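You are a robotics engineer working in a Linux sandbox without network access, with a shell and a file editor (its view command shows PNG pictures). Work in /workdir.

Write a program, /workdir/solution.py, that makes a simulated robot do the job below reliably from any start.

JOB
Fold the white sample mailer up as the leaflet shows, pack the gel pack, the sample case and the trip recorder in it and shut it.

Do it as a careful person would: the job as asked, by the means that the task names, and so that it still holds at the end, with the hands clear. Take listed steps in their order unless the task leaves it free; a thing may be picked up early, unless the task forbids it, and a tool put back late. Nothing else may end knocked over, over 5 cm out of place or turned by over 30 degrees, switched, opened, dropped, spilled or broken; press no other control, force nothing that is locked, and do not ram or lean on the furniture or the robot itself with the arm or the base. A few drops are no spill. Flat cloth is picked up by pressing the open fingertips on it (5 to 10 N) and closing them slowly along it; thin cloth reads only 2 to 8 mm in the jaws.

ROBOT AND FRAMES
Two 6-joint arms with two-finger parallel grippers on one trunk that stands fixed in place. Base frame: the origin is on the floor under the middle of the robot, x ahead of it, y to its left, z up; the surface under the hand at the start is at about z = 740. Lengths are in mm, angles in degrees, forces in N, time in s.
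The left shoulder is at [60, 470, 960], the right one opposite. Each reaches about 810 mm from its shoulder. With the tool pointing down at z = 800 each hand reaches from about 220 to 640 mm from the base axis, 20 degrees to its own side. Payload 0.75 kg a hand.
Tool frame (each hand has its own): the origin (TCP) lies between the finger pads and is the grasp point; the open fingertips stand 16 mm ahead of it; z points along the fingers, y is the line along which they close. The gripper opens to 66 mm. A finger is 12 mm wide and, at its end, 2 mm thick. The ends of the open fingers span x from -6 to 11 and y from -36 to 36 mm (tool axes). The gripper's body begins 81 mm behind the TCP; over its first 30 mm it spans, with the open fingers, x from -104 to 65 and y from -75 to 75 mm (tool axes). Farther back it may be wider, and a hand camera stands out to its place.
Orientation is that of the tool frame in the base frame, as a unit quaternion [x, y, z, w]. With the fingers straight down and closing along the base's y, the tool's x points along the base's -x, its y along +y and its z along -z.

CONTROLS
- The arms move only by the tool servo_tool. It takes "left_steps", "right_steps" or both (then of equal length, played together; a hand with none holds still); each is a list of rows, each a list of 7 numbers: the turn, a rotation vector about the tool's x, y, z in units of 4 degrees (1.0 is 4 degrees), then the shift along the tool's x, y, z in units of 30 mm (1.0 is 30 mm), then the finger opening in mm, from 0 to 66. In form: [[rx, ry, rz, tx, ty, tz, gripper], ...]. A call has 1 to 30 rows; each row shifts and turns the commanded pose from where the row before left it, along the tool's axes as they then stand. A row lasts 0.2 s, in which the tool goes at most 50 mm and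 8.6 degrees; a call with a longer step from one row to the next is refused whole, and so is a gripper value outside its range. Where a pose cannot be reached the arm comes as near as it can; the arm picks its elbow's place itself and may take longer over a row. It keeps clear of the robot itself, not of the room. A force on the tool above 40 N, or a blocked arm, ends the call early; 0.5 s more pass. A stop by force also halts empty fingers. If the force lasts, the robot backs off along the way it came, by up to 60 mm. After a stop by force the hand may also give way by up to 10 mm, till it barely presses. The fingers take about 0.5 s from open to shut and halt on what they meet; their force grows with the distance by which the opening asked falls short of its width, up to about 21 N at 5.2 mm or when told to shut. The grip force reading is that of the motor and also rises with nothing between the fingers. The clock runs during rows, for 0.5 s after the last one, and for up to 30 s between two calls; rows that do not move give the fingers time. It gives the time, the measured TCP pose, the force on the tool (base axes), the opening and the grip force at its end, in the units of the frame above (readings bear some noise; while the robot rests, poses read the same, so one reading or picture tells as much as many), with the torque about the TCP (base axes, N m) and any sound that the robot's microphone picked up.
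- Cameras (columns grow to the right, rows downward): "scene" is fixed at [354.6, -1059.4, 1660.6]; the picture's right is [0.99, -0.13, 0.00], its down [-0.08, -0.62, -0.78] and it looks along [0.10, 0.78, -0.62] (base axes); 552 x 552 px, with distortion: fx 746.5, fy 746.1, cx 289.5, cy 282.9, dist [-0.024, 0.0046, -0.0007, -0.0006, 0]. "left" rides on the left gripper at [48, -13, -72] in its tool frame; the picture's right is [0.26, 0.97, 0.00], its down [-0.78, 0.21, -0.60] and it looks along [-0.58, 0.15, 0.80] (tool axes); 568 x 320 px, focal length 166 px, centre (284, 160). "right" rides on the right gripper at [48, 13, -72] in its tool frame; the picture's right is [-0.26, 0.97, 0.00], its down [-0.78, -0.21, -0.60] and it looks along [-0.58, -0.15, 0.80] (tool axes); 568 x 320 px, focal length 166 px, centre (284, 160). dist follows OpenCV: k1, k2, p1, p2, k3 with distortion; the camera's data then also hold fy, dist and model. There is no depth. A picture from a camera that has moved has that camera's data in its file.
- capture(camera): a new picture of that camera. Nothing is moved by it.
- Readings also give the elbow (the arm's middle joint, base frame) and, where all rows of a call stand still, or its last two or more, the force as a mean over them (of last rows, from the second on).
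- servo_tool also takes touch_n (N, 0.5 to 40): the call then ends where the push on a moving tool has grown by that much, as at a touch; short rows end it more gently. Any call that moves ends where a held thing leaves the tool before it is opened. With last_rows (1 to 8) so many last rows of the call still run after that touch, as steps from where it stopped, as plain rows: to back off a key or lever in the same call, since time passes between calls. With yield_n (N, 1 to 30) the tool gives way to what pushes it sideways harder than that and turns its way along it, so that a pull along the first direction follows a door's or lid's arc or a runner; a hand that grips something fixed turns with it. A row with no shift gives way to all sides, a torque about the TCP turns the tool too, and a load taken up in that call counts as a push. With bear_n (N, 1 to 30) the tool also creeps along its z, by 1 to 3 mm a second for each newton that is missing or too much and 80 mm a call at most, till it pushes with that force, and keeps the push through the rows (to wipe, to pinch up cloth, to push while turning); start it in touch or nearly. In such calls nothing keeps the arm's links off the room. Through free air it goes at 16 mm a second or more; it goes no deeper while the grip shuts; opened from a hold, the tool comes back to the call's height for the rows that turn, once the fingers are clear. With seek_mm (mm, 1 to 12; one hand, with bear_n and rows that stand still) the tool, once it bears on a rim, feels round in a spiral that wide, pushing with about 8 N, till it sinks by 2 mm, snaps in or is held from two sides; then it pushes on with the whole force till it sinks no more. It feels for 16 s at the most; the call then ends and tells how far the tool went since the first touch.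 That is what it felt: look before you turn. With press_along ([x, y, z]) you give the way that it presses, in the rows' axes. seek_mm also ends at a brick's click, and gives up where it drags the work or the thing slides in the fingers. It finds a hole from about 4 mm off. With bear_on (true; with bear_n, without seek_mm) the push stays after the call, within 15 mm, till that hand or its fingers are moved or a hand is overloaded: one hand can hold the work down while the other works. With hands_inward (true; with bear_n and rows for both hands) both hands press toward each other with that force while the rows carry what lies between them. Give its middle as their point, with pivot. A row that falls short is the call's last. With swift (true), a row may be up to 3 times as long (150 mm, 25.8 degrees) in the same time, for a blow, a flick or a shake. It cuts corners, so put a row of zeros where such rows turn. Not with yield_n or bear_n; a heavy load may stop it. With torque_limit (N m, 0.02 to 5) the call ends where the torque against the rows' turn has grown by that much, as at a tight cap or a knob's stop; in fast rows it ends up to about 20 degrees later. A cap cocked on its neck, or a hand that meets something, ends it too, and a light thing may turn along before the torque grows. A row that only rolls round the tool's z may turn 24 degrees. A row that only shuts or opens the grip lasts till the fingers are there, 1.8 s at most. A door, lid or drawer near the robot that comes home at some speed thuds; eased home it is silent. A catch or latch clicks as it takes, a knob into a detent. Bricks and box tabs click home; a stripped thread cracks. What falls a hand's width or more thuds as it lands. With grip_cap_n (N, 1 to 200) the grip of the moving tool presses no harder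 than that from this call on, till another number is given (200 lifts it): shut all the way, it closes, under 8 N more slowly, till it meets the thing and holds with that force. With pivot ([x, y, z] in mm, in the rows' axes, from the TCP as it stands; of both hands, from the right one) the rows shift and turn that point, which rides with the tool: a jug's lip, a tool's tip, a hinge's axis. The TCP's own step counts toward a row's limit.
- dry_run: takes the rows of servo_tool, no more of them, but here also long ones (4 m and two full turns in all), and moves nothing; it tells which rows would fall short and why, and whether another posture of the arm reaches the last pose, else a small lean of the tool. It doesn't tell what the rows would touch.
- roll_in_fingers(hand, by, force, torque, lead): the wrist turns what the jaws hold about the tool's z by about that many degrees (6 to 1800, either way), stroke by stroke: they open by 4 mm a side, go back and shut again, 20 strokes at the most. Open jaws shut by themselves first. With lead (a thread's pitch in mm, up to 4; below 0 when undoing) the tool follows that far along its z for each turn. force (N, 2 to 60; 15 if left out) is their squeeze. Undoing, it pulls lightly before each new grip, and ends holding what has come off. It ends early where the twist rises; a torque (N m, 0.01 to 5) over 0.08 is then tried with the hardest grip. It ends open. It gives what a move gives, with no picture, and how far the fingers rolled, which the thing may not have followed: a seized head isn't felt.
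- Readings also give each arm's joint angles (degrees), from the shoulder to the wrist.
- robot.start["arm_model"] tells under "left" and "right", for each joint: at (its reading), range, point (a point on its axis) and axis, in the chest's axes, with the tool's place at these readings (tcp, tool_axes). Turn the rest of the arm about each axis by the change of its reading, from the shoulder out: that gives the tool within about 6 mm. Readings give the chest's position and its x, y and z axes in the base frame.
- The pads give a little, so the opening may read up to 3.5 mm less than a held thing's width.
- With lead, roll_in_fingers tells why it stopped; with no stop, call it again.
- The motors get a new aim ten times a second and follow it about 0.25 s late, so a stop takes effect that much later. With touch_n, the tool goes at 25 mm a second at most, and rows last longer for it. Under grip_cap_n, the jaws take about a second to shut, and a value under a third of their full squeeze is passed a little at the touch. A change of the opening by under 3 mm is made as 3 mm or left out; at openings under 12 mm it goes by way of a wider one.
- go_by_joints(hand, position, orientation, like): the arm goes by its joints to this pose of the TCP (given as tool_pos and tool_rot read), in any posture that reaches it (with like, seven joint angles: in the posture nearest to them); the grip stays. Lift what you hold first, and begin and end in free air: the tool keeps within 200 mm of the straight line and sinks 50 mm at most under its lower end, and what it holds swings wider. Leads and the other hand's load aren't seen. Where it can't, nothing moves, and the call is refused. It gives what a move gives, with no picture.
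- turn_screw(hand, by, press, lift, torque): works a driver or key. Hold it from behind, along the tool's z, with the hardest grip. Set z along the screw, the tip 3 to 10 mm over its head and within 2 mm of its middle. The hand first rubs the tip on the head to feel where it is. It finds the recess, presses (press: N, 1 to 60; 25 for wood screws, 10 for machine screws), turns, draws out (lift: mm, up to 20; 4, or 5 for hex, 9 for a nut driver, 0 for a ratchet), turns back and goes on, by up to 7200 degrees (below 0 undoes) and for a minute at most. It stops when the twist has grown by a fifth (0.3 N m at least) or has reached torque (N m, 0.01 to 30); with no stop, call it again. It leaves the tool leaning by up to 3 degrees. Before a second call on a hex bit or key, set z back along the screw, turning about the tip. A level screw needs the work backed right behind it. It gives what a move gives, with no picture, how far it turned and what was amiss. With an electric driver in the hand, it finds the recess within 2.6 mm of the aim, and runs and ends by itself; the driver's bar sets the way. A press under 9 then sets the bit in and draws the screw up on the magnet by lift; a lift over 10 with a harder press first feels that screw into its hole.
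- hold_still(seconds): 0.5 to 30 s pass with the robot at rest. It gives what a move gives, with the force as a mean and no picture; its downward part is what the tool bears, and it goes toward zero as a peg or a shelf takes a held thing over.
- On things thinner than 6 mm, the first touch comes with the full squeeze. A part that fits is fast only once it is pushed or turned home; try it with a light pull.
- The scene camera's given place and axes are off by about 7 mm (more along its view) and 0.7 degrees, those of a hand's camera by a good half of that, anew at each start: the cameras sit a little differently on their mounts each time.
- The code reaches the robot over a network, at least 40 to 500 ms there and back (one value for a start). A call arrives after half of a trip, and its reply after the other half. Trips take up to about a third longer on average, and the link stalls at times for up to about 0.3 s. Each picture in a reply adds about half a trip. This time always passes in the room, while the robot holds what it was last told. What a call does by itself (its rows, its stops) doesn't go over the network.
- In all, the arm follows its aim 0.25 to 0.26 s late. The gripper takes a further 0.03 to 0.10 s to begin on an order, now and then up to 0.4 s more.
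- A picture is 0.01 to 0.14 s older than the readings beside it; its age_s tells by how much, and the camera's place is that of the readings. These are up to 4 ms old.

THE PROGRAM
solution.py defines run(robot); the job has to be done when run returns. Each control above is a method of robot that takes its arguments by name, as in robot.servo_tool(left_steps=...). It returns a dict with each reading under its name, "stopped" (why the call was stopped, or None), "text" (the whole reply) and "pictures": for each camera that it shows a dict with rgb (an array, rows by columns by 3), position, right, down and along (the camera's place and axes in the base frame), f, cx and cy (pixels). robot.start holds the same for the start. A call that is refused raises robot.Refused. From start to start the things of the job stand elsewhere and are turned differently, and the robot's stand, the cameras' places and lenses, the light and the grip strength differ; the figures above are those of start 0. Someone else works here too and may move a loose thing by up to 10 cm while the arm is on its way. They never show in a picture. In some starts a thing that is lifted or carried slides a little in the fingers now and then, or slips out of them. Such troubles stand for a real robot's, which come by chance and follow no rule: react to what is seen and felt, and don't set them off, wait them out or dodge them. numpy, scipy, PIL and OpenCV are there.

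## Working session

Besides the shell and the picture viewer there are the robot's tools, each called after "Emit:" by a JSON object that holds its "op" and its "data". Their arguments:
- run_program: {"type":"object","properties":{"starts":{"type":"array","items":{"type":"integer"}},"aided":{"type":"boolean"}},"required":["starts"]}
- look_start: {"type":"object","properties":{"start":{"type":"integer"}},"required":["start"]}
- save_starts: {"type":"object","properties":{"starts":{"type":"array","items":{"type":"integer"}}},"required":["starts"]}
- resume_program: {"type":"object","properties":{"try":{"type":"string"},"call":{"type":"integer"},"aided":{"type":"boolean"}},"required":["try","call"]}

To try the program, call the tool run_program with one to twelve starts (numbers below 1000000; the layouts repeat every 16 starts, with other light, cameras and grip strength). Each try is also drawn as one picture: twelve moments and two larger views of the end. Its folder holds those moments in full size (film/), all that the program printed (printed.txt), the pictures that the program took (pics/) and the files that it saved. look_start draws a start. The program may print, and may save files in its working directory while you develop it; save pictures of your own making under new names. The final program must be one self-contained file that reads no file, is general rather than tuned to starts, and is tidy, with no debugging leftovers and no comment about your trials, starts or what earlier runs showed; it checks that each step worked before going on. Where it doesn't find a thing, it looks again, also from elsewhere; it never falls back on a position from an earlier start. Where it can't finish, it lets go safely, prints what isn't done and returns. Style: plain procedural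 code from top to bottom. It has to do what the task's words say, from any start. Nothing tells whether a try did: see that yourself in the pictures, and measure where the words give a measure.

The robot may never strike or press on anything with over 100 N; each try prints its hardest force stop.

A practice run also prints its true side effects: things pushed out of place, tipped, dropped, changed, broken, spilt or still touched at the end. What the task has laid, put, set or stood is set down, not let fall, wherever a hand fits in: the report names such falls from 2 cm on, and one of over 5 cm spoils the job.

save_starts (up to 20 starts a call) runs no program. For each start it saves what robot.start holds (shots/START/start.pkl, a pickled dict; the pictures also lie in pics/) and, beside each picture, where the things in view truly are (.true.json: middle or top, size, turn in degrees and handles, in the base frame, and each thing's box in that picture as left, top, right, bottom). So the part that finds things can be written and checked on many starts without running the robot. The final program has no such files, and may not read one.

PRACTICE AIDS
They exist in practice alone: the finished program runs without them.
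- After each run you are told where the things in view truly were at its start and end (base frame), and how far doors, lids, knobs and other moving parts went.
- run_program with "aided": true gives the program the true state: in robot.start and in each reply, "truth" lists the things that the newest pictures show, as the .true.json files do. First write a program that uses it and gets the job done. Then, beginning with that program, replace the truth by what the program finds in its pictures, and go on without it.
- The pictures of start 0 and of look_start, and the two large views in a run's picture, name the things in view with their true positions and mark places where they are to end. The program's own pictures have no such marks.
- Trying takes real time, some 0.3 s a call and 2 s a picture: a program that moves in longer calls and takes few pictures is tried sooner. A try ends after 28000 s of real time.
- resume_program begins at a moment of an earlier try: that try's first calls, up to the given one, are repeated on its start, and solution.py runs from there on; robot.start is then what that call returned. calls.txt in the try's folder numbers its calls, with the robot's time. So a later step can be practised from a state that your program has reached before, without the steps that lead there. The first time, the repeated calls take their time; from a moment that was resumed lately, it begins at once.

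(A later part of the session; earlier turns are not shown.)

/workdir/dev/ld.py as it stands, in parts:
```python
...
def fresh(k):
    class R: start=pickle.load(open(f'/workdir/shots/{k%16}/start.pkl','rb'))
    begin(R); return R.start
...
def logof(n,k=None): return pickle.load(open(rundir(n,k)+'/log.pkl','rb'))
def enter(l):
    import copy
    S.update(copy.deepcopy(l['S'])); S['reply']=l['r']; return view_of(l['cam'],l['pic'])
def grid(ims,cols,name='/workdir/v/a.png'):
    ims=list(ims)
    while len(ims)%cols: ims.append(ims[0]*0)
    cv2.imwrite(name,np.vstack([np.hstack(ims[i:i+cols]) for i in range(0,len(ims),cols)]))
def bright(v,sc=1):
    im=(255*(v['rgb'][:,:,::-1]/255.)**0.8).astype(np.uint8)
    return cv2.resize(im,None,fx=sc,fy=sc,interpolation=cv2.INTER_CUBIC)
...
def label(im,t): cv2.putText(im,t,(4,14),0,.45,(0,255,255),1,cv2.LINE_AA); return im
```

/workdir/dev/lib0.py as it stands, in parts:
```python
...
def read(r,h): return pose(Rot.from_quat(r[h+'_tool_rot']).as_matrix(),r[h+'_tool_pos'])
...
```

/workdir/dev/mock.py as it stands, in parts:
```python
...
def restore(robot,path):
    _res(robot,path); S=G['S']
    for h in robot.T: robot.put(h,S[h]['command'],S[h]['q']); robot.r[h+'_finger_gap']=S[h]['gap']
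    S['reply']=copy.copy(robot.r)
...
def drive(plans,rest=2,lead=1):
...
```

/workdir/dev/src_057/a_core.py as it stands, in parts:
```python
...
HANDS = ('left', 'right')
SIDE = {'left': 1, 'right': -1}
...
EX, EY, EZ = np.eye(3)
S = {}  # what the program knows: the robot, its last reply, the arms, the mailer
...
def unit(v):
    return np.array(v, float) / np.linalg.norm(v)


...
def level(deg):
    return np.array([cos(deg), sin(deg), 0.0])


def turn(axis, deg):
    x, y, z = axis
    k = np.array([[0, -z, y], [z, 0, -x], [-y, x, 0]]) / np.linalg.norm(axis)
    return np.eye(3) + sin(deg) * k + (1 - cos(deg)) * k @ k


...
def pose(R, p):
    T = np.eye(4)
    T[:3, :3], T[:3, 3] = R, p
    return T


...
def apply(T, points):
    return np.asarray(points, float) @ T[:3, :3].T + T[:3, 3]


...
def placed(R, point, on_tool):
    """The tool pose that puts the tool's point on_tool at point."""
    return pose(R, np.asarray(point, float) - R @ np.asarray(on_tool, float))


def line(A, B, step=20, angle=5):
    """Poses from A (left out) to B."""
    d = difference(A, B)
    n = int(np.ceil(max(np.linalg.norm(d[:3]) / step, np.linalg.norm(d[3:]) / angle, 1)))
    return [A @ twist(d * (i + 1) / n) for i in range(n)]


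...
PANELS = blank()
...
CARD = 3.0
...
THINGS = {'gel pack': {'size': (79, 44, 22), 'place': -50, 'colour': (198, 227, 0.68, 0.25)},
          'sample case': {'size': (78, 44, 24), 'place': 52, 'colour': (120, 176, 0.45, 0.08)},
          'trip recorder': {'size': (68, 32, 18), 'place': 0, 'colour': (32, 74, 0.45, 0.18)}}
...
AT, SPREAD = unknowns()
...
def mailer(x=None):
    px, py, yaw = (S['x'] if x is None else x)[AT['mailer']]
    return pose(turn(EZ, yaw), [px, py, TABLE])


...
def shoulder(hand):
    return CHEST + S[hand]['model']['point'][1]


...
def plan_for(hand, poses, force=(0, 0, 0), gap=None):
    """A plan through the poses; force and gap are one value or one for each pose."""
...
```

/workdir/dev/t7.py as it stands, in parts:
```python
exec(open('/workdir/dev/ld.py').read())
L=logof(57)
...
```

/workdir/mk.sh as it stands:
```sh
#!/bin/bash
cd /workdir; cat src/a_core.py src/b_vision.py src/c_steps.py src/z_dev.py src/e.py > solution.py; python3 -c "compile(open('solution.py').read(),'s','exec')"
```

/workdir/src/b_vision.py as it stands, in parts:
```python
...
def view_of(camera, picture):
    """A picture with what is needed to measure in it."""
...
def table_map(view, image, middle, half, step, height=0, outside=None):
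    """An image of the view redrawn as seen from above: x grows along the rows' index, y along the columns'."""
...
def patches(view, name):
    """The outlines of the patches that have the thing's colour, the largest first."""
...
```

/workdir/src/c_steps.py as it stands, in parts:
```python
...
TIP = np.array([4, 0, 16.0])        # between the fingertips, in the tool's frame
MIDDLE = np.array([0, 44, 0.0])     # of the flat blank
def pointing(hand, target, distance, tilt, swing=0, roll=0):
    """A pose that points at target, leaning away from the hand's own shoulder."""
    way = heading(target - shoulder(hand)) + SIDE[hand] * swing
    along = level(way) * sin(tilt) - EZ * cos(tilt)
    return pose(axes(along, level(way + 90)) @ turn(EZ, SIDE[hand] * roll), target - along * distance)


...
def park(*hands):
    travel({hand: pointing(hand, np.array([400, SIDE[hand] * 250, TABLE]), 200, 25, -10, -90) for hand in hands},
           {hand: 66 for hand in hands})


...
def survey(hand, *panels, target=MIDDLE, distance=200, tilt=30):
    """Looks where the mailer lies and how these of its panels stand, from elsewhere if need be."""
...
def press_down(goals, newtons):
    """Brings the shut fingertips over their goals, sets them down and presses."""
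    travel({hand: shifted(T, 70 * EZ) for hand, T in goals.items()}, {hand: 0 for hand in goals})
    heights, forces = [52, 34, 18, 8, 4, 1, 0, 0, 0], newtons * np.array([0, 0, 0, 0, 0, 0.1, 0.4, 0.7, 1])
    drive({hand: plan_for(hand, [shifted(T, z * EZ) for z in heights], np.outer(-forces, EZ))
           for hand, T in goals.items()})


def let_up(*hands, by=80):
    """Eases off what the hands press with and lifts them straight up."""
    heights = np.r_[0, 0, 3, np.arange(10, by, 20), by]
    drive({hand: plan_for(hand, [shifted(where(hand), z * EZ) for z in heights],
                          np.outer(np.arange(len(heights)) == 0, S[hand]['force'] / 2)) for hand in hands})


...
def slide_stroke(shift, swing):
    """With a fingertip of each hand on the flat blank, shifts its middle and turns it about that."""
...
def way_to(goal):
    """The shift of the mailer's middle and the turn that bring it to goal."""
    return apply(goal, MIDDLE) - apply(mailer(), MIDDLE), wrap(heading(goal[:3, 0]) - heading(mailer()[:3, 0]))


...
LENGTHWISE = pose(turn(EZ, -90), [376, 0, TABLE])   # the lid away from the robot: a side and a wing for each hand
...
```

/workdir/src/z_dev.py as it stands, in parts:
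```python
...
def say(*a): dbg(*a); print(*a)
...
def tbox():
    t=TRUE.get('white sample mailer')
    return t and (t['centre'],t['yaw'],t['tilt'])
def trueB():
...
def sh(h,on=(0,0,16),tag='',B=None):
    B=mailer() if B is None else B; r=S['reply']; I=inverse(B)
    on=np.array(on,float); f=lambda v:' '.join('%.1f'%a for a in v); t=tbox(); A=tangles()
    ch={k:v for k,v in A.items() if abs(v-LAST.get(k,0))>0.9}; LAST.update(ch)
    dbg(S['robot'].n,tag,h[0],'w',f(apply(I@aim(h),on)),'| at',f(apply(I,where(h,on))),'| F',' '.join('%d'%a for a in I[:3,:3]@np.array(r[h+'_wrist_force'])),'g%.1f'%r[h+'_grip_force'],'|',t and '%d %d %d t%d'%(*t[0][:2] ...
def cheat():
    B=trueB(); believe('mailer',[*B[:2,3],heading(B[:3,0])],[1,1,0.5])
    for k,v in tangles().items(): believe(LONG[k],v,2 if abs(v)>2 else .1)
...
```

```bash
cd /workdir; ls -la --time-style=full-iso runs/058_start*/dbg.txt; for k in 0 1 2; do echo == $k; grep -E "survey|locate|spot|MARK|STOP|EXC" runs/058_start$k/dbg.txt | cut -c1-170; done
```

```text
-rw-r--r-- 1 agent agent  7163 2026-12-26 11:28:42.443004925 +0000 runs/058_start0/dbg.txt
-rw-r--r-- 1 agent agent  4075 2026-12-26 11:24:45.107663040 +0000 runs/058_start1/dbg.txt
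-rw-r--r-- 1 agent agent  7147 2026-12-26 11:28:58.238496133 +0000 runs/058_start2/dbg.txt
-rw-r--r-- 1 agent agent 20241 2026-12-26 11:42:23.103026287 +0000 runs/058_start5/dbg.txt
== 0
0 locate scene 210 True [(0.94, 334), (0.28, 99), (0.17, 65)] err 3.5 -8.3 0.4 
3 locate left 45 True [(0.87, 290)] err -7.9 -1.5 1.0 
5 locate left 0 True [(0.95, 249)] err -6.1 -1.5 0.9 
7 locate left 0 True [(0.93, 238)] err -2.5 0.3 0.7 
9 locate left 0 True [(0.9, 265)] err -1.8 0.6 0.6 
12 locate right 45 True [(0.93, 298)] err -1.3 2.4 0.7 
14 locate right 0 True [(0.81, 202)] err -2.1 2.4 0.6 
16 locate right 0 True [(0.85, 263)] err -2.5 2.8 0.6 
18 locate right 0 True [(0.98, 262)] err -2.2 2.8 0.6 
MARK cal 19 t=56
20 spot scene gel pack q0.95 (array([522.4, 363. ]), -23) ([532.0, 362.0, 751.0], 144.0, 0)
20 spot scene sample case q1.00 (array([ 680.4, -331.4]), 74) ([680.0, -339.0, 752.0], 253.0, 0)
20 spot scene trip recorder q0.72 (array([ 450.8, -361.1]), 58) ([451.0, -367.0, 749.0], 55.0, 0)
23 spot left gel pack q0.99 (array([527.6, 363.9]), -35) ([532.0, 362.0, 751.0], 144.0, 0)
25 spot left gel pack q1.00 (array([525.7, 364.5]), -35) ([532.0, 362.0, 751.0], 144.0, 0)
38 spot left gel pack q1.00 (array([578., 442.]), 90) ([581.0, 441.0, 751.0], 269.0, 0)
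41 spot right trip recorder q0.86 (array([ 449.1, -363.9]), 56) ([451.0, -367.0, 749.0], 55.0, 0)
43 spot right trip recorder q0.98 (array([ 449.5, -363.9]), 56) ([451.0, -367.0, 749.0], 55.0, 0)
56 spot right trip recorder q0.68 (array([ 482.3, -444.6]), 83) ([483.0, -446.0, 749.0], 89.0, 0)
59 spot right sample case q0.99 (array([ 679.6, -335.6]), 72) ([680.0, -339.0, 752.0], 253.0, 0)
66 spot right sample case q1.00 (array([ 601.7, -348.4]), 76) ([603.0, -351.0, 752.0], 253.0, 0)
68 spot right sample case q1.00 (array([ 601. , -348.3]), 73) ([603.0, -351.0, 752.0], 253.0, 0)
81 spot right sample case q0.98 (array([ 577.2, -443.7]), 92) ([577.0, -447.0, 752.0], 269.0, 0)
MARK clear 82 t=183
84 survey l err -1.5 3.0 0.6 
92 survey l err -2.3 3.2 0.4 
100 locate left 0 False [(0.13, 40)] err -50.2 9.5 -30.8 
100 locate left 60 True [(0.09, 36), (0.9, 325), (0.1, 36)] err -2.8 2.7 0.5 
100 survey l err -2.8 2.7 0.5 
108 locate left 0 False [(0.13, 42)] err -48.5 -2.0 -24.4 
108 locate left 60 True [(0.9, 328), (0.13, 51), (0.08, 27)] err -4.4 1.5 0.5 
108 survey l err -4.4 1.5 0.5 
116 locate left 0 False [(0.13, 38)] err -44.0 -10.0 -31.8 
116 locate left 60 False [(0.12, 41), (0.16, 47)] err -44.0 -10.0 -31.8 
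116 locate left 180 True [(0.93, 291), (0.23, 78), (0.12, 41)] err -4.8 -1.8 0.4 
116 survey l err -4.8 -1.8 0.4 
124 locate left 0 False [(0.18, 56)] err -17.3 -13.5 -11.7 
124 locate left 60 True [(0.94, 296), (0.18, 52), (0.18, 49)] err -3.3 -3.8 0.4 
124 survey l err -3.3 -3.8 0.4 
132 survey l err -3.0 -4.7 0.3 
140 survey l err -2.1 -4.8 0.3 
MARK laid 140 t=369
145 survey l err -3.3 -4.3 0.5 
159 survey l left side left front ear left back ear err -4.7 -4.3 0.5 feL -31/-14
165 survey r err -2.9 -4.9 0.5 feL -32/-14
179 survey r right side right front ear right back ear err -1.2 -5.3 0.4 feL -32/-14
MARK sides 180 t=488
185 survey l err -4.8 -4.4 0.5 feL -32/-14
193 survey l left front ear err -19.2 -41.8 5.4 feL 82/-2 sL 87/77
EXC Trouble('the left hand does not reach [284. 148. 857.]') [('steps', 1788), ('fold_ears', 1689), ('fold_ear', 1154), ('survey', 1771), ('survey', 877), ('travel', 396)
== 1
0 locate scene 210 True [(0.9, 366), (0.11, 49), (0.13, 59)] err 6.4 -1.4 -0.2 
3 locate left 45 True [(0.98, 297)] err 4.0 2.1 -0.1 
5 locate left 0 True [(0.92, 219)] err 3.6 1.5 -0.2 
7 locate left 0 True [(0.97, 250)] err 2.5 1.8 -0.2 
9 locate left 0 True [(0.92, 278)] err 2.6 1.4 -0.2 
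12 locate right 45 True [(0.94, 269), (0.14, 39)] err 1.8 -0.8 -0.5 
14 locate right 0 True [(0.89, 232)] err 2.5 -1.5 -0.5 
16 locate right 0 True [(0.94, 239)] err 2.8 -0.6 -0.4 
18 locate right 0 True [(0.89, 262)] err 2.9 -0.3 -0.4 
MARK cal 19 t=55
20 spot scene gel pack q0.49 None ([385.0, 304.0, 751.0], 190.0, 0)
20 spot scene sample case q1.00 (array([ 433.2, -221. ]), -6) ([434.0, -217.0, 752.0], 171.0, 0)
20 spot scene trip recorder q0.37 None ([324.0, -229.0, 749.0], -31.0, 0)
23 spot left gel pack q0.84 (array([383. , 301.3]), 5) ([385.0, 304.0, 751.0], 190.0, 0)
26 spot left trip recorder q0.00 None ([324.0, -229.0, 749.0], -31.0, 0)
29 spot right trip recorder q0.03 None ([324.0, -229.0, 749.0], -31.0, 0)
32 spot left trip recorder q0.00 None ([324.0, -229.0, 749.0], -31.0, 0)
35 spot right trip recorder q0.00 None ([324.0, -229.0, 749.0], -31.0, 0)
38 spot left trip recorder q0.00 None ([324.0, -229.0, 749.0], -31.0, 0)
41 spot right trip recorder q0.00 None ([324.0, -229.0, 749.0], -31.0, 0)
44 spot left trip recorder q0.00 None ([324.0, -229.0, 749.0], -31.0, 0)
47 spot right trip recorder q0.80 (array([ 323.1, -232.9]), -26) ([324.0, -229.0, 749.0], -31.0, 0)
50 spot left gel pack q0.68 (array([385.6, 301.4]), 5) ([385.0, 304.0, 751.0], 190.0, 0)
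52 spot left gel pack q0.98 (array([384.8, 301.1]), 10) ([385.0, 304.0, 751.0], 190.0, 0)
59 spot left gel pack q0.56 None ([437.0, 263.0, 751.0], 192.0, 0)
62 spot left gel pack q0.60 (array([437.5, 259. ]), 3) ([437.0, 263.0, 751.0], 192.0, 0)
64 spot left gel pack q0.99 (array([437.4, 259.2]), 12) ([437.0, 263.0, 751.0], 192.0, 0)
77 spot left gel pack q0.75 (array([480.5, 443.6]), 84) ([478.0, 449.0, 751.0], -90.0, 0)
80 spot right trip recorder q0.82 (array([ 323.4, -232.3]), -26) ([324.0, -229.0, 749.0], -31.0, 0)
82 spot right trip recorder q0.85 (array([ 323.4, -233.6]), 146) ([324.0, -229.0, 749.0], -31.0, 0)
95 spot right trip recorder q0.27 None ([382.0, -441.0, 749.0], 91.0, 0)
98 spot left trip recorder q0.00 None ([382.0, -441.0, 749.0], 91.0, 0)
101 spot right trip recorder q0.21 None ([382.0, -441.0, 749.0], 91.0, 0)
104 spot left trip recorder q0.00 None ([382.0, -441.0, 749.0], 91.0, 0)
107 spot right trip recorder q0.00 None ([382.0, -441.0, 749.0], 91.0, 0)
110 spot left trip recorder q0.00 None ([382.0, -441.0, 749.0], 91.0, 0)
113 spot right trip recorder q0.52 None ([382.0, -441.0, 749.0], 91.0, 0)
116 spot left trip recorder q0.00 None ([382.0, -441.0, 749.0], 91.0, 0)
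119 spot right trip recorder q0.25 None ([382.0, -441.0, 749.0], 91.0, 0)
122 spot left trip recorder q0.00 None ([382.0, -441.0, 749.0], 91.0, 0)
125 spot right trip recorder q0.00 None ([382.0, -441.0, 749.0], 91.0, 0)
EXC Trouble('the trip recorder is not to be seen') [('steps', 1788), ('clear_table', 1625), ('set_aside', 1597), ('find_thing', 1502)]
== 2
0 locate scene 210 True [(0.97, 404), (0.17, 69), (0.1, 37)] err 8.9 6.0 -0.4 
3 locate left 45 True [(0.87, 302)] err 7.3 10.6 -0.4 
5 locate left 0 True [(0.88, 223)] err 7.9 11.3 -0.3 
7 locate left 0 True [(0.81, 224)] err 8.4 9.3 -0.4 
9 locate left 0 True [(0.93, 238)] err 8.3 9.2 -0.4 
12 locate right 45 True [(0.88, 292)] err 7.7 8.7 -0.4 
14 locate right 0 True [(0.95, 157)] err 7.8 8.7 -0.5 
16 locate right 0 True [(0.92, 261)] err 7.0 8.6 -0.4 
18 locate right 0 True [(0.91, 236)] err 7.1 8.6 -0.4 
MARK cal 19 t=54
20 spot scene gel pack q0.85 (array([475.4, 289.7]), 137) ([484.0, 297.0, 751.0], -39.0, 0)
20 spot scene sample case q0.20 None ([455.0, -279.0, 752.0], 265.0, 0)
20 spot scene trip recorder q1.00 (array([ 315.1, -295.3]), 68) ([326.0, -295.0, 749.0], 248.0, 0)
23 spot left sample case q0.00 None ([455.0, -279.0, 752.0], 265.0, 0)
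26 spot right sample case q1.00 (array([ 444.8, -280. ]), 85) ([455.0, -279.0, 752.0], 265.0, 0)
29 spot right trip recorder q0.95 (array([ 316. , -296.3]), 71) ([326.0, -295.0, 749.0], 248.0, 0)
31 spot right trip recorder q1.00 (array([ 314.4, -296.3]), 67) ([326.0, -295.0, 749.0], 248.0, 0)
44 spot right trip recorder q0.57 None ([391.0, -442.0, 749.0], -89.0, 0)
47 spot left trip recorder q0.00 None ([391.0, -442.0, 749.0], -89.0, 0)
50 spot right trip recorder q0.01 None ([391.0, -442.0, 749.0], -89.0, 0)
53 spot left trip recorder q0.00 None ([391.0, -442.0, 749.0], -89.0, 0)
56 spot right trip recorder q0.00 None ([391.0, -442.0, 749.0], -89.0, 0)
59 spot left trip recorder q0.00 None ([391.0, -442.0, 749.0], -89.0, 0)
62 spot right trip recorder q0.93 (array([ 381. , -442.5]), 91) ([391.0, -442.0, 749.0], -89.0, 0)
65 spot left gel pack q0.84 (array([478.6, 293.1]), -39) ([484.0, 297.0, 751.0], -39.0, 0)
67 spot left gel pack q0.91 (array([476.8, 295.2]), 139) ([484.0, 297.0, 751.0], -39.0, 0)
80 spot left gel pack q0.86 (array([477.6, 443.4]), 88) ([487.0, 441.0, 751.0], 92.0, 0)
83 spot right sample case q1.00 (array([ 445.1, -280.3]), 85) ([455.0, -279.0, 752.0], 265.0, 0)
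85 spot right sample case q1.00 (array([ 443.1, -280. ]), 84) ([455.0, -279.0, 752.0], 265.0, 0)
98 spot right sample case q1.00 (array([ 480.4, -444.3]), 90) ([490.0, -442.0, 752.0], -90.0, 0)
MARK clear 99 t=214
101 survey l err 7.7 8.5 -0.3 
109 locate left 0 False [(0.12, 34)] err 45.4 6.0 25.4 
109 locate left 60 True [(0.91, 289), (0.18, 46), (0.16, 47)] err 9.9 1.4 -0.2 
109 survey l err 9.9 1.4 -0.2 
117 locate left 0 False [(0.12, 35)] err 62.6 -1.0 26.8 
117 locate left 60 True [(0.94, 303), (0.14, 42), (0.15, 49)] err 8.9 -0.7 -0.4 
117 survey l err 8.9 -0.7 -0.4 
125 locate left 0 False [(0.14, 40)] err 54.3 -7.2 23.2 
125 locate left 60 True [(0.94, 298), (0.18, 53), (0.14, 42)] err 9.0 -2.8 -0.4 
125 survey l err 9.0 -2.8 -0.4 
133 locate left 0 False [(0.08, 24)] err 52.8 -14.5 34.9 
133 locate left 60 False [(0.15, 50), (0.25, 73), (0.12, 38)] err 52.8 -14.5 34.9 
133 locate left 180 True [(0.98, 296), (0.23, 72), (0.19, 66)] err 7.6 -6.6 -0.3 
133 survey l err 7.6 -6.6 -0.3 
141 locate left 0 False [(0.18, 53)] err 29.8 -18.7 19.5 
141 locate left 60 True [(0.98, 274), (0.13, 44), (0.13, 38)] err 6.2 -8.7 -0.6 
141 survey l err 6.2 -8.7 -0.6 
149 survey l err 4.1 -9.3 -0.6 
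157 survey l err 2.5 -9.8 -0.6 
MARK laid 157 t=394
162 survey l err 2.8 -10.5 -0.3 
176 survey l left side left front ear left back ear err 0.9 -10.3 -0.5 beL -7/-13 sL 45/86
184 survey l left side left front ear left back ear err 1.1 -10.8 -0.4 beL -10/-17 sL 47/88
192 survey l left side left front ear left back ear err 1.3 -10.7 -0.4 beL -7/-18 feL -10/-18 sL 45/88
200 survey l left side left front ear left back ear err 0.9 -10.3 -0.4 beL -14/-21 feL 6/-21 sL 54/89
EXC Trouble('the left side does not stay folded') [('steps', 1788), ('fold_sides', 1683), ('fold_panel', 1106)]
```

```bash
cd /workdir; cat > dev/t8.py <<'E'
exec(open('/workdir/dev/ld.py').read())
ims=[]
for k,ns in ((1,(29,47,95,113)),(2,(44,62)),(5,(480,498))):
    L=logof(58,k)
    for l in L:
        if l['n'] in ns:
            v=enter(l); im=bright(v)
            for lp in patches(v,'trip recorder'): cv2.polylines(im,[lp],True,(255,0,255),1)
            ims.append(label(im,'%d %d'%(k,l['n'])))
grid(ims,2)
E
python3 dev/t8.py; grep -E "spot" runs/058_start5/dbg.txt | cut -c1-150
```

```text
20 spot scene gel pack q0.75 (array([394.7, 374.8]), 107) ([395.0, 380.0, 751.0], -72.0, 0)
20 spot scene sample case q1.00 (array([ 538.5, -250.3]), 13) ([540.0, -251.0, 752.0], 193.0, 0)
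20 spot scene trip recorder q0.94 (array([ 271.6, -223.1]), 71) ([274.0, -225.0, 749.0], 74.0, 0)
23 spot left gel pack q0.90 (array([395.8, 379. ]), 111) ([395.0, 380.0, 751.0], -72.0, 0)
25 spot left gel pack q0.97 (array([395.5, 378.9]), 108) ([395.0, 380.0, 751.0], -72.0, 0)
38 spot left gel pack q0.80 (array([379. , 444.7]), 93) ([379.0, 446.0, 751.0], -89.0, 0)
41 spot right sample case q1.00 (array([ 539.5, -252.1]), 13) ([540.0, -251.0, 752.0], 193.0, 0)
43 spot right sample case q1.00 (array([ 537.9, -252.8]), 13) ([540.0, -251.0, 752.0], 193.0, 0)
56 spot right sample case q0.98 (array([ 573.9, -443.5]), 93) ([577.0, -442.0, 752.0], -90.0, 0)
59 spot right trip recorder q0.66 (array([ 272.7, -223.2]), 67) ([274.0, -225.0, 749.0], 74.0, 0)
61 spot right trip recorder q0.95 (array([ 271.4, -223.4]), 73) ([274.0, -225.0, 749.0], 74.0, 0)
74 spot right trip recorder q0.38 None ([382.0, -445.0, 749.0], 90.0, 0)
77 spot left trip recorder q0.00 None ([382.0, -445.0, 749.0], 90.0, 0)
80 spot right trip recorder q0.44 None ([382.0, -445.0, 749.0], 90.0, 0)
83 spot left trip recorder q0.00 None ([382.0, -445.0, 749.0], 90.0, 0)
86 spot right trip recorder q0.00 None ([382.0, -445.0, 749.0], 90.0, 0)
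89 spot left trip recorder q0.00 None ([382.0, -445.0, 749.0], 90.0, 0)
92 spot right trip recorder q0.66 (array([ 378.8, -445.6]), 93) ([382.0, -445.0, 749.0], 90.0, 0)
423 spot left gel pack q0.60 None ([379.0, 446.0, 751.0], -89.0, 0)
426 spot left gel pack q0.58 None ([379.0, 446.0, 751.0], -89.0, 0)
429 spot right gel pack q0.05 None ([379.0, 446.0, 751.0], -89.0, 0)
432 spot left gel pack q0.00 None ([379.0, 446.0, 751.0], -89.0, 0)
435 spot right gel pack q0.14 None ([379.0, 446.0, 751.0], -89.0, 0)
438 spot left gel pack q0.78 (array([380.3, 443.1]), 92) ([379.0, 446.0, 751.0], -89.0, 0)
442 spot left gel pack q0.88 (array([380.2, 444.5]), 89) ([379.0, 446.0, 751.0], -89.0, 0)
455 spot left gel pack q0.88 (array([366.8, -38.7]), 92) ([368.0, -33.0, 754.0], 92.0, 0)
459 spot right sample case q1.00 (array([ 574.1, -443.8]), 89) ([577.0, -442.0, 752.0], -90.0, 0)
463 spot right sample case q1.00 (array([ 572.6, -443.5]), 90) ([577.0, -442.0, 752.0], -90.0, 0)
476 spot right sample case q0.95 (array([470., -39.]), 90) ([470.0, -36.0, 755.0], 93.0, 0)
480 spot right trip recorder q0.04 None ([382.0, -445.0, 749.0], 90.0, 0)
483 spot left trip recorder q0.00 None ([382.0, -445.0, 749.0], 90.0, 0)
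486 spot right trip recorder q0.42 None ([382.0, -445.0, 749.0], 90.0, 0)
489 spot left trip recorder q0.00 None ([382.0, -445.0, 749.0], 90.0, 0)
492 spot right trip recorder q0.00 None ([382.0, -445.0, 749.0], 90.0, 0)
495 spot left trip recorder q0.00 None ([382.0, -445.0, 749.0], 90.0, 0)
498 spot right trip recorder q0.03 None ([382.0, -445.0, 749.0], 90.0, 0)
501 spot left trip recorder q0.00 None ([382.0, -445.0, 749.0], 90.0, 0)
504 spot right trip recorder q0.12 None ([382.0, -445.0, 749.0], 90.0, 0)
507 spot left trip recorder q0.00 None ([382.0, -445.0, 749.0], 90.0, 0)
510 spot right trip recorder q0.00 None ([382.0, -445.0, 749.0], 90.0, 0)
```

View /workdir/v/a.png

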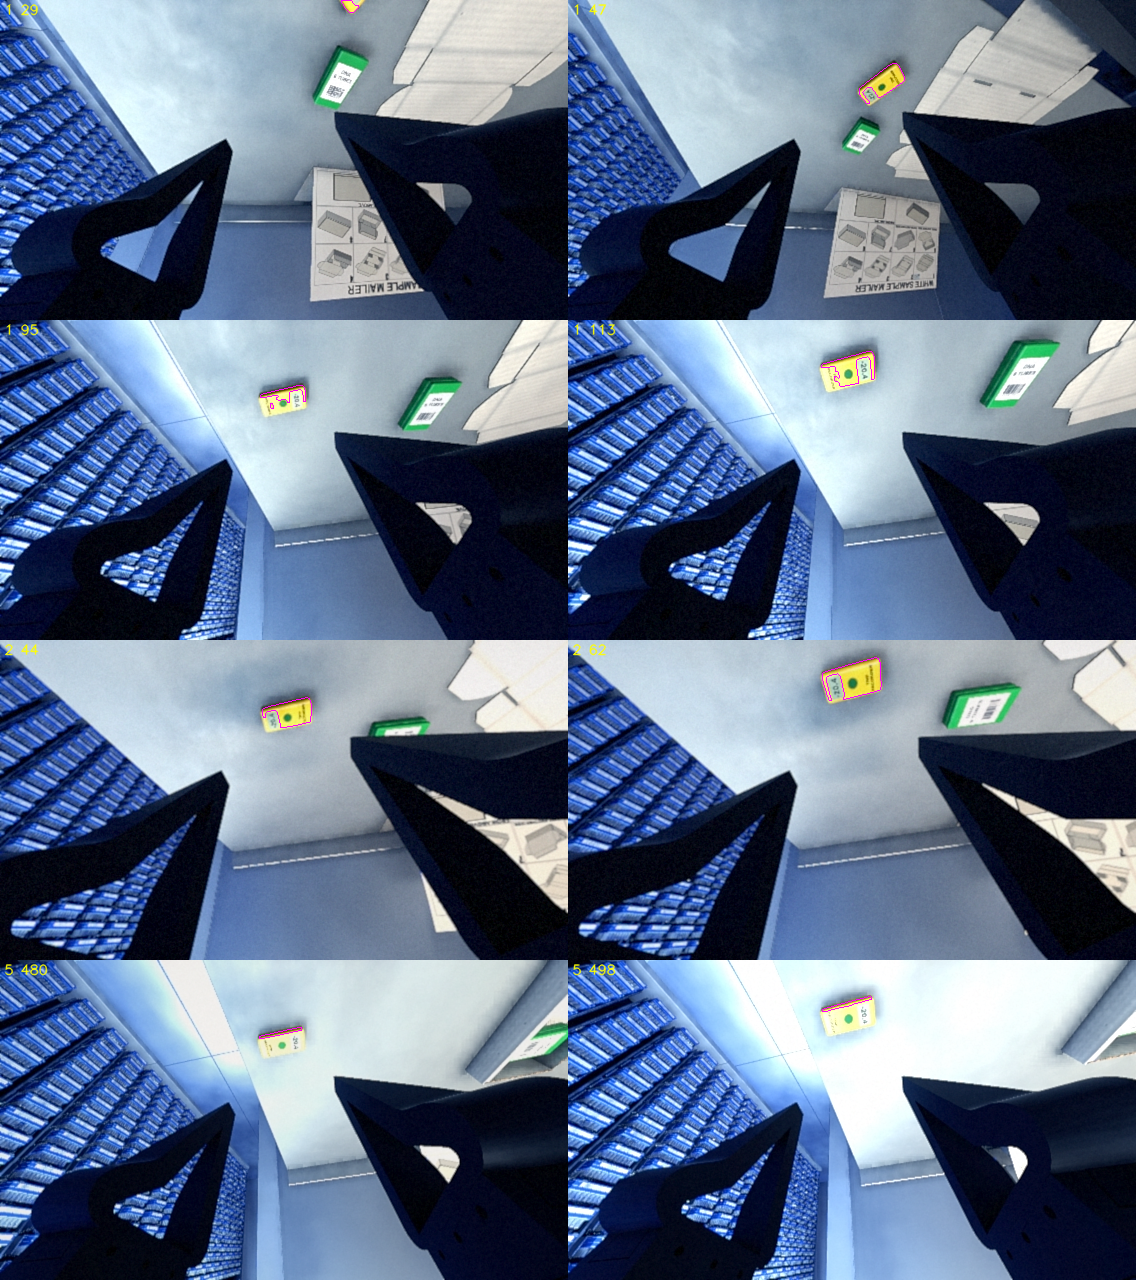

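```bash
cd /workdir; cat > src/e.py <<'E'
def stroke(swing,newtons,roll,gap,pullshare=0.5,tiltf=1):
    def pr(hand,point):
        tilt = tiltf*np.interp(np.linalg.norm((point - shoulder(hand))[:2]), [400, 520, 600, 670, 720], [12, 25, 30, 34, 45])
        R = pointing(hand, point, 0, tilt, -10, roll)[:3, :3]
        return placed(R, point, TIP + 2 * np.sign(-R[2, 1]) * EY if roll else np.array([4-5*np.sign(R[2,0]),0,16]))
    B=mailer(); middle = apply(B, MIDDLE) + CARD * EZ
    shares = np.linspace(0, 1, 10)
    tracks = {hand: np.array([middle + 88 * level(90 * SIDE[hand] + swing * (s - 0.5)) for s in shares]) for hand in HANDS}
    press_down({hand: pr(hand, track[0]) for hand, track in tracks.items()}, newtons)
    y0=tbox()
    for h in HANDS: sh(h,TIP,'down',np.eye(4))
    for part in (slice(0,5),slice(4,10)):
        plans={}
        for hand,track in tracks.items():
            track=track[part]
            pull = [newtons*pullshare * unit(b - a) for a, b in zip(track, track[1:])] + [np.zeros(3)]
            plans[hand]=plan_for(hand, [pr(hand, p) for p in [*track[1:], track[-1]]], np.array(pull) - newtons * EZ)
        drive(plans)
        for h in HANDS: sh(h,TIP,'drag',np.eye(4))
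    say('stroke',swing,newtons,roll,pullshare,tiltf,y0,tbox())
    let_up(*HANDS, by=60); cheat(); S['x'][AT['mailer'][:2]]+=OFF
def main(robot):
    global OFF
    restore(robot,'/workdir/runs/058_start0/mark_clear.pkl')
    survey('left'); OFF=S['x'][AT['mailer'][:2]]-trueB()[:2,3]
    shift,swing=way_to(LENGTHWISE); park(*HANDS); slide_stroke(shift-18*EX,0); cheat(); S['x'][AT['mailer'][:2]]+=OFF
    for args in ((-45,6,-90,0),(45,6,-90,0),(-45,14,-90,0),(45,14,-90,0),(-45,6,0,0),(45,6,0,0),(-45,12,0,0),(45,12,0,0),(-45,6,-90,0,0),(45,6,-90,0,0)):
        try: stroke(*args)
        except Trouble as e: say(args,e)
E
./mk.sh
```

```text
(no output)
```

Emit:
{"op": "resume_program", "data": {"try": "058_start0", "call": 82, "aided": true}}

```text
start 0: the program ran to its end; ended at 331 s after 57 calls; force stops 1, the hardest at 40 N; side effects: none; picture: runs/059_start0/film.png
truly, at the start (base frame, mm): white sample mailer middle [473.0, -107.0, 741.0], turned 6.0 degrees; gel pack middle [532.0, 362.0, 751.0], turned 54.0 degrees; white sample mailer inside top [473.0, -106.0, 743.0], turned 6.0 degrees; sample case middle [680.0, -339.0, 752.0], turned 163.0 degrees; trip recorder middle [451.0, -367.0, 749.0], turned -35.0 degrees; white sample mailer inner wall middle [487.0, -234.0, 741.0], turned to 0.0 degrees (shut 90.0, open 0.0); white sample mailer wall top middle [484.0, -210.0, 741.0], turned to -0.0 degrees (shut 90.0, open 0.0); white sample mailer left lid wing middle [355.0, 35.0, 741.0], turned to 0.0 degrees (shut 90.0, open 0.0); white sample mailer front wall middle [482.0, -185.0, 741.0], turned to -0.0 degrees (shut 90.0, open 0.0); white sample mailer lid flap middle [450.0, 111.0, 741.0], turned to 0.0 degrees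 (shut 90.0, open 0.0); white sample mailer left front ear middle [370.0, -199.0, 741.0], turned to -0.0 degrees (shut 90.0, open 0.0); white sample mailer lid middle [457.0, 43.0, 741.0], turned to -0.0 degrees (shut 90.0, open 0.0); white sample mailer left back ear middle [353.0, -42.0, 741.0], turned to 0.0 degrees (shut 90.0, open 0.0); white sample mailer back wall middle [465.0, -30.0, 741.0], turned to -0.0 degrees (shut 90.0, open 0.0); white sample mailer right front ear middle [594.0, -175.0, 741.0], turned to -0.0 degrees (shut 90.0, open 0.0); white sample mailer left side middle [361.0, -119.0, 741.0], turned to 0.0 degrees (shut 90.0, open 0.0)
truly, at the end (base frame, mm): white sample mailer middle [514.0, -66.0, 742.0], turned 14.0 degrees; gel pack middle [581.0, 441.0, 751.0], turned 179.0 degrees; white sample mailer inside top [514.0, -65.0, 743.0], turned 14.0 degrees; sample case middle [577.0, -447.0, 752.0], turned 179.0 degrees; trip recorder middle [483.0, -446.0, 749.0], turned -1.0 degrees; white sample mailer lid middle [477.0, 80.0, 741.0], turned to 0.0 degrees (shut 90.0, open 0.0); white sample mailer front wall middle [533.0, -142.0, 742.0], turned to 0.2 degrees (shut 90.0, open 0.0); white sample mailer wall top middle [539.0, -166.0, 742.0], turned to -0.0 degrees (shut 90.0, open 0.0); white sample mailer back wall middle [495.0, 10.0, 742.0], turned to -0.0 degrees (shut 90.0, open 0.0); white sample mailer inner wall middle [545.0, -190.0, 742.0], turned to -0.0 degrees (shut 90.0, open 0.0); white sample mailer lid flap middle [460.0, 147.0, 742.0], turned to 0.9 degrees (shut 90.0, open 0.0); white sample mailer left lid wing middle [377.0, 57.0, 742.0], turned to 1.4 degrees (shut 90.0, open 0.0); white sample mailer right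 lid wing middle [575.0, 108.0, 742.0], turned to 1.4 degrees (shut 90.0, open 0.0); white sample mailer right front ear middle [643.0, -116.0, 742.0], turned to 0.3 degrees (shut 90.0, open 0.0); white sample mailer left front ear middle [424.0, -172.0, 742.0], turned to 0.1 degrees (shut 90.0, open 0.0); white sample mailer right side middle [624.0, -39.0, 742.0], turned to 0.5 degrees (shut 90.0, open 0.0)
truly, parts that move: white sample mailer inner wall turns from 90 (shut) to 0 (open) degrees: 0 at the start, 0 to 0 on the way, -0 at the end; white sample mailer wall top turns from 90 (shut) to 0 (open) degrees: -0 at the start, -0 to -0 on the way, -0 at the end; white sample mailer left lid wing turns from 90 (shut) to 0 (open) degrees: 0 at the start, 0 to 1.4 on the way, 1.4 at the end; white sample mailer front wall turns from 90 (shut) to 0 (open) degrees: -0 at the start, -0 to 0.2 on the way, 0.2 at the end; white sample mailer lid flap turns from 90 (shut) to 0 (open) degrees: 0 at the start, 0 to 0.9 on the way, 0.9 at the end; white sample mailer left front ear turns from 90 (shut) to 0 (open) degrees: -0 at the start, -0 to 0.1 on the way, 0.1 at the end; white sample mailer lid turns from 90 (shut) to 0 (open) degrees: -0 at the start, -0 to 0.1 on the way, 0 at the end; white sample mailer left back ear turns from 90 (shut) to 0 (open) degrees: 0 at the start, 0 to 0.3 on the way, 0.3 at the end
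stroke -45 6 -90 0.5 1 ([420.0, -53.0, 741.0], 7.0, 0) ([429.0, -59.0, 741.0], -8.0, 0)
stroke 45 6 -90 0.5 1 ([429.0, -59.0, 741.0], -8.0, 0) ([441.0, -57.0, 741.0], 8.0, 0)
stroke -45 14 -90 0.5 1 ([441.0, -57.0, 741.0], 8.0, 0) ([449.0, -61.0, 741.0], -9.0, 0)
stroke 45 14 -90 0.5 1 ([449.0, -61.0, 741.0], -9.0, 0) ([466.0, -59.0, 741.0], 10.0, 0)
stroke -45 6 0 0.5 1 ([466.0, -59.0, 741.0], 10.0, 0) ([469.0, -63.0, 741.0], -5.0, 0)
stroke 45 6 0 0.5 1 ([469.0, -63.0, 742.0], -5.0, 0) ([478.0, -60.0, 741.0], 11.0, 0)
122 STOP stopped in row 5 (left hand): the force on the tool passed its limit at 40 N (the readings stroke
stroke -45 12 0 0.5 1 ([478.0, -60.0, 741.0], 11.0, 0) ([478.0, -68.0, 741.0], -4.0, 0)
stroke 45 12 0 0.5 1 ([478.0, -68.0, 741.0], -4.0, 0) ([487.0, -65.0, 741.0], 13.0, 0)
stroke -45 6 -90 0 1 ([487.0, -65.0, 741.0], 13.0, 0) ([500.0, -75.0, 741.0], -2.0, 0)
stroke 45 6 -90 0 1 ([500.0, -75.0, 741.0], -2.0, 0) ([514.0, -67.0, 741.0], 14.0, 0)
```

```bash
cd /workdir; cut -c1-150 runs/059_start0/dbg.txt | head -50; ls dev; grep -l "slide\|drag" dev/*.py | head
```

```text
   miss left [ 4.   1.9  4.7 -0.1  1.2  0.3]
84 survey l err -1.6 2.8 0.6 
   miss left [-1.2  2.6  4.7 -0.7 -0.2 -0.1]
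   miss right [-0.9 -2.4  3.2  0.4 -0.3  0.1]
91 down l w 379.7 72.0 743.8 | at 378.5 71.8 743.4 | F -4 4 5 g16.3 | 420 -53 7 t0 
91 down r w 447.2 -87.5 743.9 | at 445.8 -89.9 743.1 | F -3 -3 7 g15.7 | 420 -53 7 t0 
92 drag l w 409.6 78.7 743.9 | at 402.0 71.7 743.5 | F 0 -2 5 g16.6 | 424 -56 2 t0 
92 drag r w 417.3 -94.1 743.8 | at 421.4 -96.2 743.4 | F 4 4 4 g16.5 | 424 -56 2 t0 
93 drag l w 447.1 72.1 743.9 | at 440.4 67.9 743.5 | F -5 4 9 g16.0 | 429 -59 -8 t0 
93 drag r w 379.7 -87.4 743.8 | at 382.1 -90.5 743.1 | F -2 -3 4 g16.1 | 429 -59 -8 t0 
stroke -45 6 -90 0.5 1 ([420.0, -53.0, 741.0], 7.0, 0) ([429.0, -59.0, 741.0], -8.0, 0)
   miss right [-0.2 -3.9  1.9  0.7  0.1 -0.2]
96 down l w 467.6 67.2 743.9 | at 467.3 66.5 743.7 | F -2 3 5 g16.4 | 429 -59 -8 t0 
96 down r w 400.2 -92.4 743.8 | at 400.4 -93.2 743.1 | F -2 -3 5 g16.6 | 429 -59 -8 t0 
97 drag l w 437.7 73.8 743.9 | at 442.3 74.7 743.5 | F 8 -5 4 g16.7 | 432 -56 -2 t0 
97 drag r w 430.1 -99.1 743.8 | at 424.9 -96.0 743.4 | F -4 -2 4 g16.5 | 432 -56 -2 t0 
98 drag l w 400.1 67.1 743.9 | at 404.9 70.1 743.7 | F 1 1 4 g16.4 | 441 -57 8 t0 
98 drag r w 467.6 -92.5 743.9 | at 463.3 -91.3 743.5 | F -3 -2 6 g16.5 | 441 -57 8 t0 
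stroke 45 6 -90 0.5 1 ([429.0, -59.0, 741.0], -8.0, 0) ([441.0, -57.0, 741.0], 8.0, 0)
101 down l w 400.0 69.1 743.9 | at 400.1 69.6 743.3 | F -1 2 8 g15.9 | 441 -57 8 t0 
101 down r w 467.5 -90.5 743.9 | at 465.6 -93.4 743.5 | F -6 -7 13 g16.4 | 441 -57 8 t0 
102 drag l w 429.9 75.8 743.9 | at 421.1 69.5 743.2 | F -1 0 12 g16.5 | 443 -60 2 t0 
102 drag r w 437.6 -97.1 743.9 | at 442.7 -101.8 743.3 | F 3 0 9 g16.1 | 443 -60 2 t0 
103 drag l w 467.4 69.2 743.9 | at 462.9 66.7 743.5 | F -6 4 13 g16.4 | 449 -61 -9 t0 
103 drag r w 400.0 -90.4 743.8 | at 402.4 -93.1 742.9 | F 4 2 7 g15.7 | 449 -61 -9 t0 
stroke -45 14 -90 0.5 1 ([441.0, -57.0, 741.0], 8.0, 0) ([449.0, -61.0, 741.0], -9.0, 0)
106 down l w 488.2 64.9 744.0 | at 487.0 64.5 743.2 | F -1 1 12 g16.0 | 449 -61 -9 t0 
106 down r w 420.8 -94.8 743.8 | at 421.0 -95.9 743.0 | F -1 -3 9 g16.5 | 449 -61 -9 t0 
107 drag l w 458.3 71.4 743.9 | at 463.0 75.3 743.3 | F 2 0 12 g16.0 | 455 -58 -2 t0 wL=1.1
107 drag r w 450.7 -101.5 743.9 | at 442.1 -96.3 743.0 | F -4 -2 11 g16.3 | 455 -58 -2 t0 
108 drag l w 420.8 64.7 743.9 | at 424.5 68.1 743.2 | F 0 0 12 g16.2 | 466 -59 10 t0 
108 drag r w 488.3 -95.0 743.9 | at 482.5 -92.8 743.2 | F -4 -2 15 g16.0 | 466 -59 10 t0 
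stroke 45 14 -90 0.5 1 ([449.0, -61.0, 741.0], -9.0, 0) ([466.0, -59.0, 741.0], 10.0, 0)
111 down l w 425.3 64.9 745.2 | at 423.8 65.1 745.4 | F -5 5 6 g16.4 | 466 -59 10 t0 
111 down r w 493.0 -90.4 745.4 | at 493.0 -91.6 745.6 | F -3 -3 4 g16.2 | 466 -59 10 t0 
112 drag l w 455.2 71.7 745.3 | at 449.9 68.8 745.6 | F -6 4 7 g16.5 | 465 -61 4 t0 
112 drag r w 463.1 -96.9 745.2 | at 467.2 -97.8 745.1 | F 0 -1 2 g16.0 | 465 -61 4 t0 
113 drag l w 492.8 65.2 745.4 | at 490.2 64.2 745.7 | F -8 6 7 g16.3 | 469 -63 -5 t0 
113 drag r w 425.4 -90.1 745.1 | at 427.8 -91.5 745.0 | F 2 1 2 g16.6 | 469 -63 -5 t0 
stroke -45 6 0 0.5 1 ([466.0, -59.0, 741.0], 10.0, 0) ([469.0, -63.0, 741.0], -5.0, 0)
116 down l w 506.7 61.2 745.5 | at 506.9 61.1 746.0 | F -6 5 8 g16.1 | 469 -63 -5 t0 
116 down r w 439.3 -94.3 745.2 | at 439.3 -93.9 745.2 | F 0 0 2 g16.1 | 469 -63 -5 t0 
117 drag l w 476.8 67.7 745.4 | at 482.3 69.1 745.6 | F 6 -4 4 g15.8 | 471 -61 1 t0 
117 drag r w 469.3 -101.0 745.2 | at 465.5 -98.4 745.4 | F -9 -5 7 g16.5 | 471 -61 1 t0 
118 drag l w 439.1 60.9 745.3 | at 442.9 64.1 745.3 | F 2 -2 3 g15.7 | 478 -60 11 t0 
118 drag r w 506.9 -94.6 745.4 | at 504.6 -93.8 745.2 | F -1 -1 6 g16.0 | 478 -60 11 t0 
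stroke 45 6 0 0.5 1 ([469.0, -63.0, 742.0], -5.0, 0) ([478.0, -60.0, 741.0], 11.0, 0)
121 down l w 436.2 62.9 745.3 | at 435.8 63.0 745.1 | F 0 0 12 g15.8 | 478 -60 11 t0 
121 down r w 503.9 -92.6 745.4 | at 503.1 -92.2 745.2 | F -1 -1 9 g16.1 | 478 -60 11 t0 
122 STOP stopped in row 5 (left hand): the force on the tool passed its limit at 40 N (the readings stroke
an.py
cal.pkl
cal.py
cal2.py
col.py
e.py
e052.py
e056.py
env.py
f1.py
f2.py
frc.py
geom.py
lay.py
ld.py
lib0.py
m1.py
mock.py
montage.py
rect.py
rect2.py
sheet.py
src_056
src_057
sub.py
t1.py
t2.py
t3.py
t4.py
t5.py
t6.py
t7.py
t8.py
vis0.py
```

View /workdir/runs/059_start0/film.png

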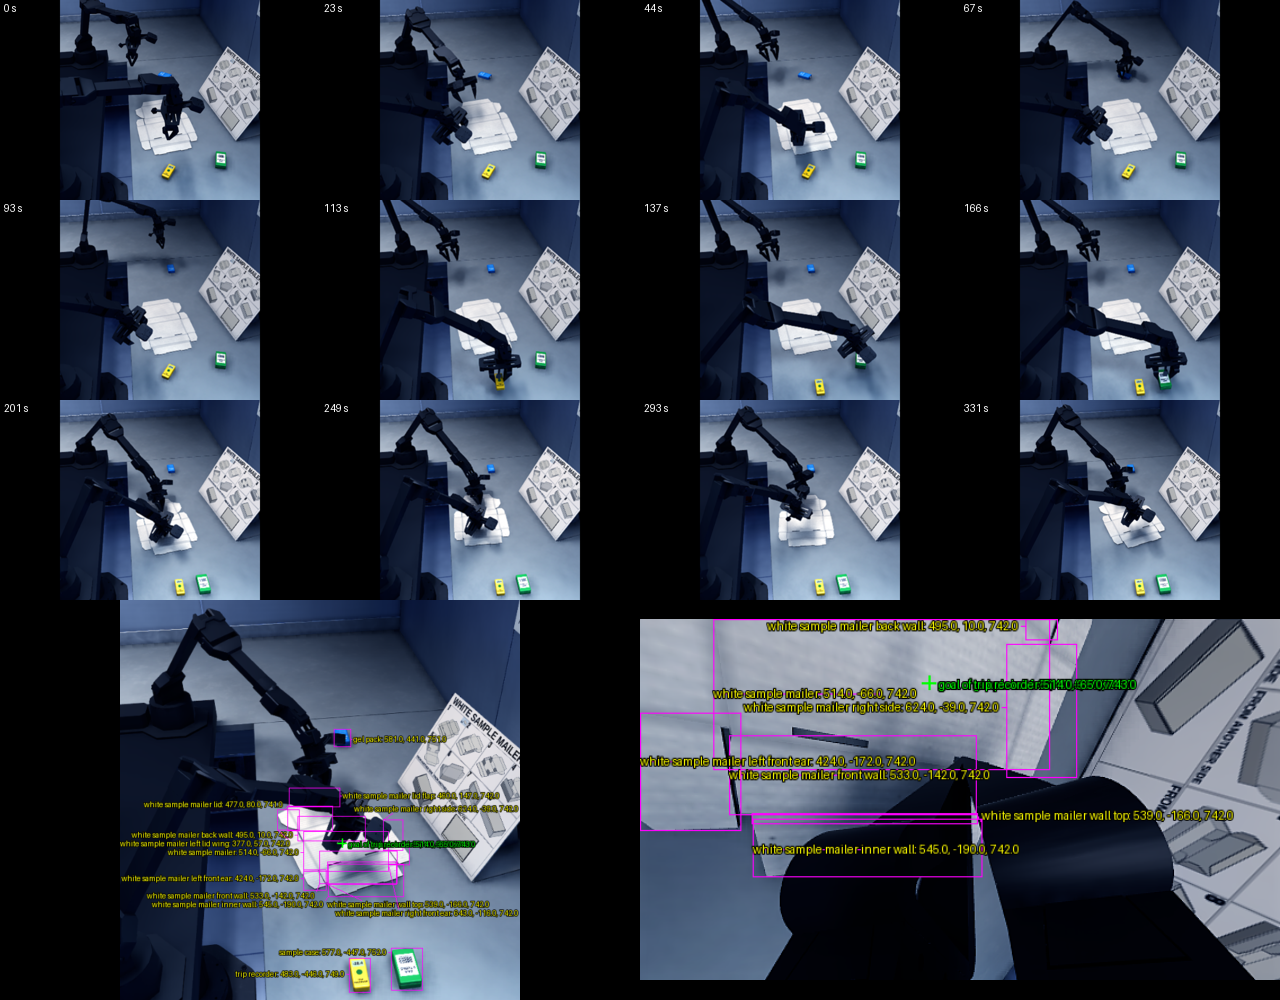

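```bash
cd /workdir; cat > dev/t9.py <<'E'
exec(open('/workdir/dev/ld.py').read())
import json
ims=[]
for k in range(16):
    st=fresh(k); T={}
    for f in glob.glob(f'/workdir/shots/{k}/pics/000_*.true.json'):
        t=json.load(open(f)); T.update({a['name']:a for a in (t['things'] if isinstance(t,dict) else t)})
    m=T['white sample mailer']; B=pose(turn(EZ,m['yaw']),[*m['centre'][:2],740])
    P=np.vstack([apply(B,[(*p,0) for p in v[3]]) for v in PANELS.values()])
    print(k,m['centre'],m['yaw'],'mid',apply(B,MIDDLE)[:2],'x %.0f..%.0f'%(P[:,0].min(),P[:,0].max()),[n for n in T if not n.startswith('white') and n not in THINGS])
    v=view_of('scene',st['pictures']['scene'])
    im,g=table_map(v,v['rgb'],[480,0],420,3)
    im=(255*(im[:,:,::-1]/255.)**0.6).astype(np.uint8).copy()
    for x in (200,300,400,600,700): cv2.line(im,(0,(x-60)//3),(12,(x-60)//3),(0,0,255),1)
    ims.append(label(im,str(k)))
grid(ims,4)
E
python3 dev/t9.py
```

```text
0 [473.0, -107.0, 741.0] 6.0 mid [468.4 -63.2] x 333..614 []
1 [312.0, -12.0, 741.0] -83.0 mid [355.7  -6.6] x 156..556 []
2 [400.0, -4.0, 741.0] 147.0 mid [376.  -40.9] x 199..562 []
3 [391.0, -35.0, 741.0] -17.0 mid [403.9   7.1] x 238..561 []
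4 [412.0, 45.0, 741.0] -176.0 mid [415.1   1.1] x 274..550 []
5 [461.0, -30.0, 741.0] -9.0 mid [467.9  13.5] x 316..610 []
6 [419.0, 45.0, 741.0] -156.0 mid [436.9   4.8] x 262..604 []
7 [462.0, -33.0, 741.0] 80.0 mid [418.7 -25.4] x 217..621 []
8 [425.0, -4.0, 741.0] -177.0 mid [427.3 -47.9] x 288..562 []
9 [446.0, 132.0, 741.0] 178.0 mid [444.5  88. ] x 310..582 []
10 [291.0, 32.0, 741.0] -57.0 mid [327.9  56. ] x 122..528 []
11 [428.0, 15.0, 741.0] -10.0 mid [435.6  58.3] x 282..580 []
12 [429.0, 19.0, 741.0] 108.0 mid [387.2   5.4] x 182..594 []
13 [453.0, 56.0, 741.0] -169.0 mid [461.4  12.8] x 306..607 []
14 [475.0, -53.0, 741.0] 122.0 mid [437.7 -76.3] x 237..644 []
15 [441.0, -53.0, 741.0] 22.0 mid [424.5 -12.2] x 260..597 []
```

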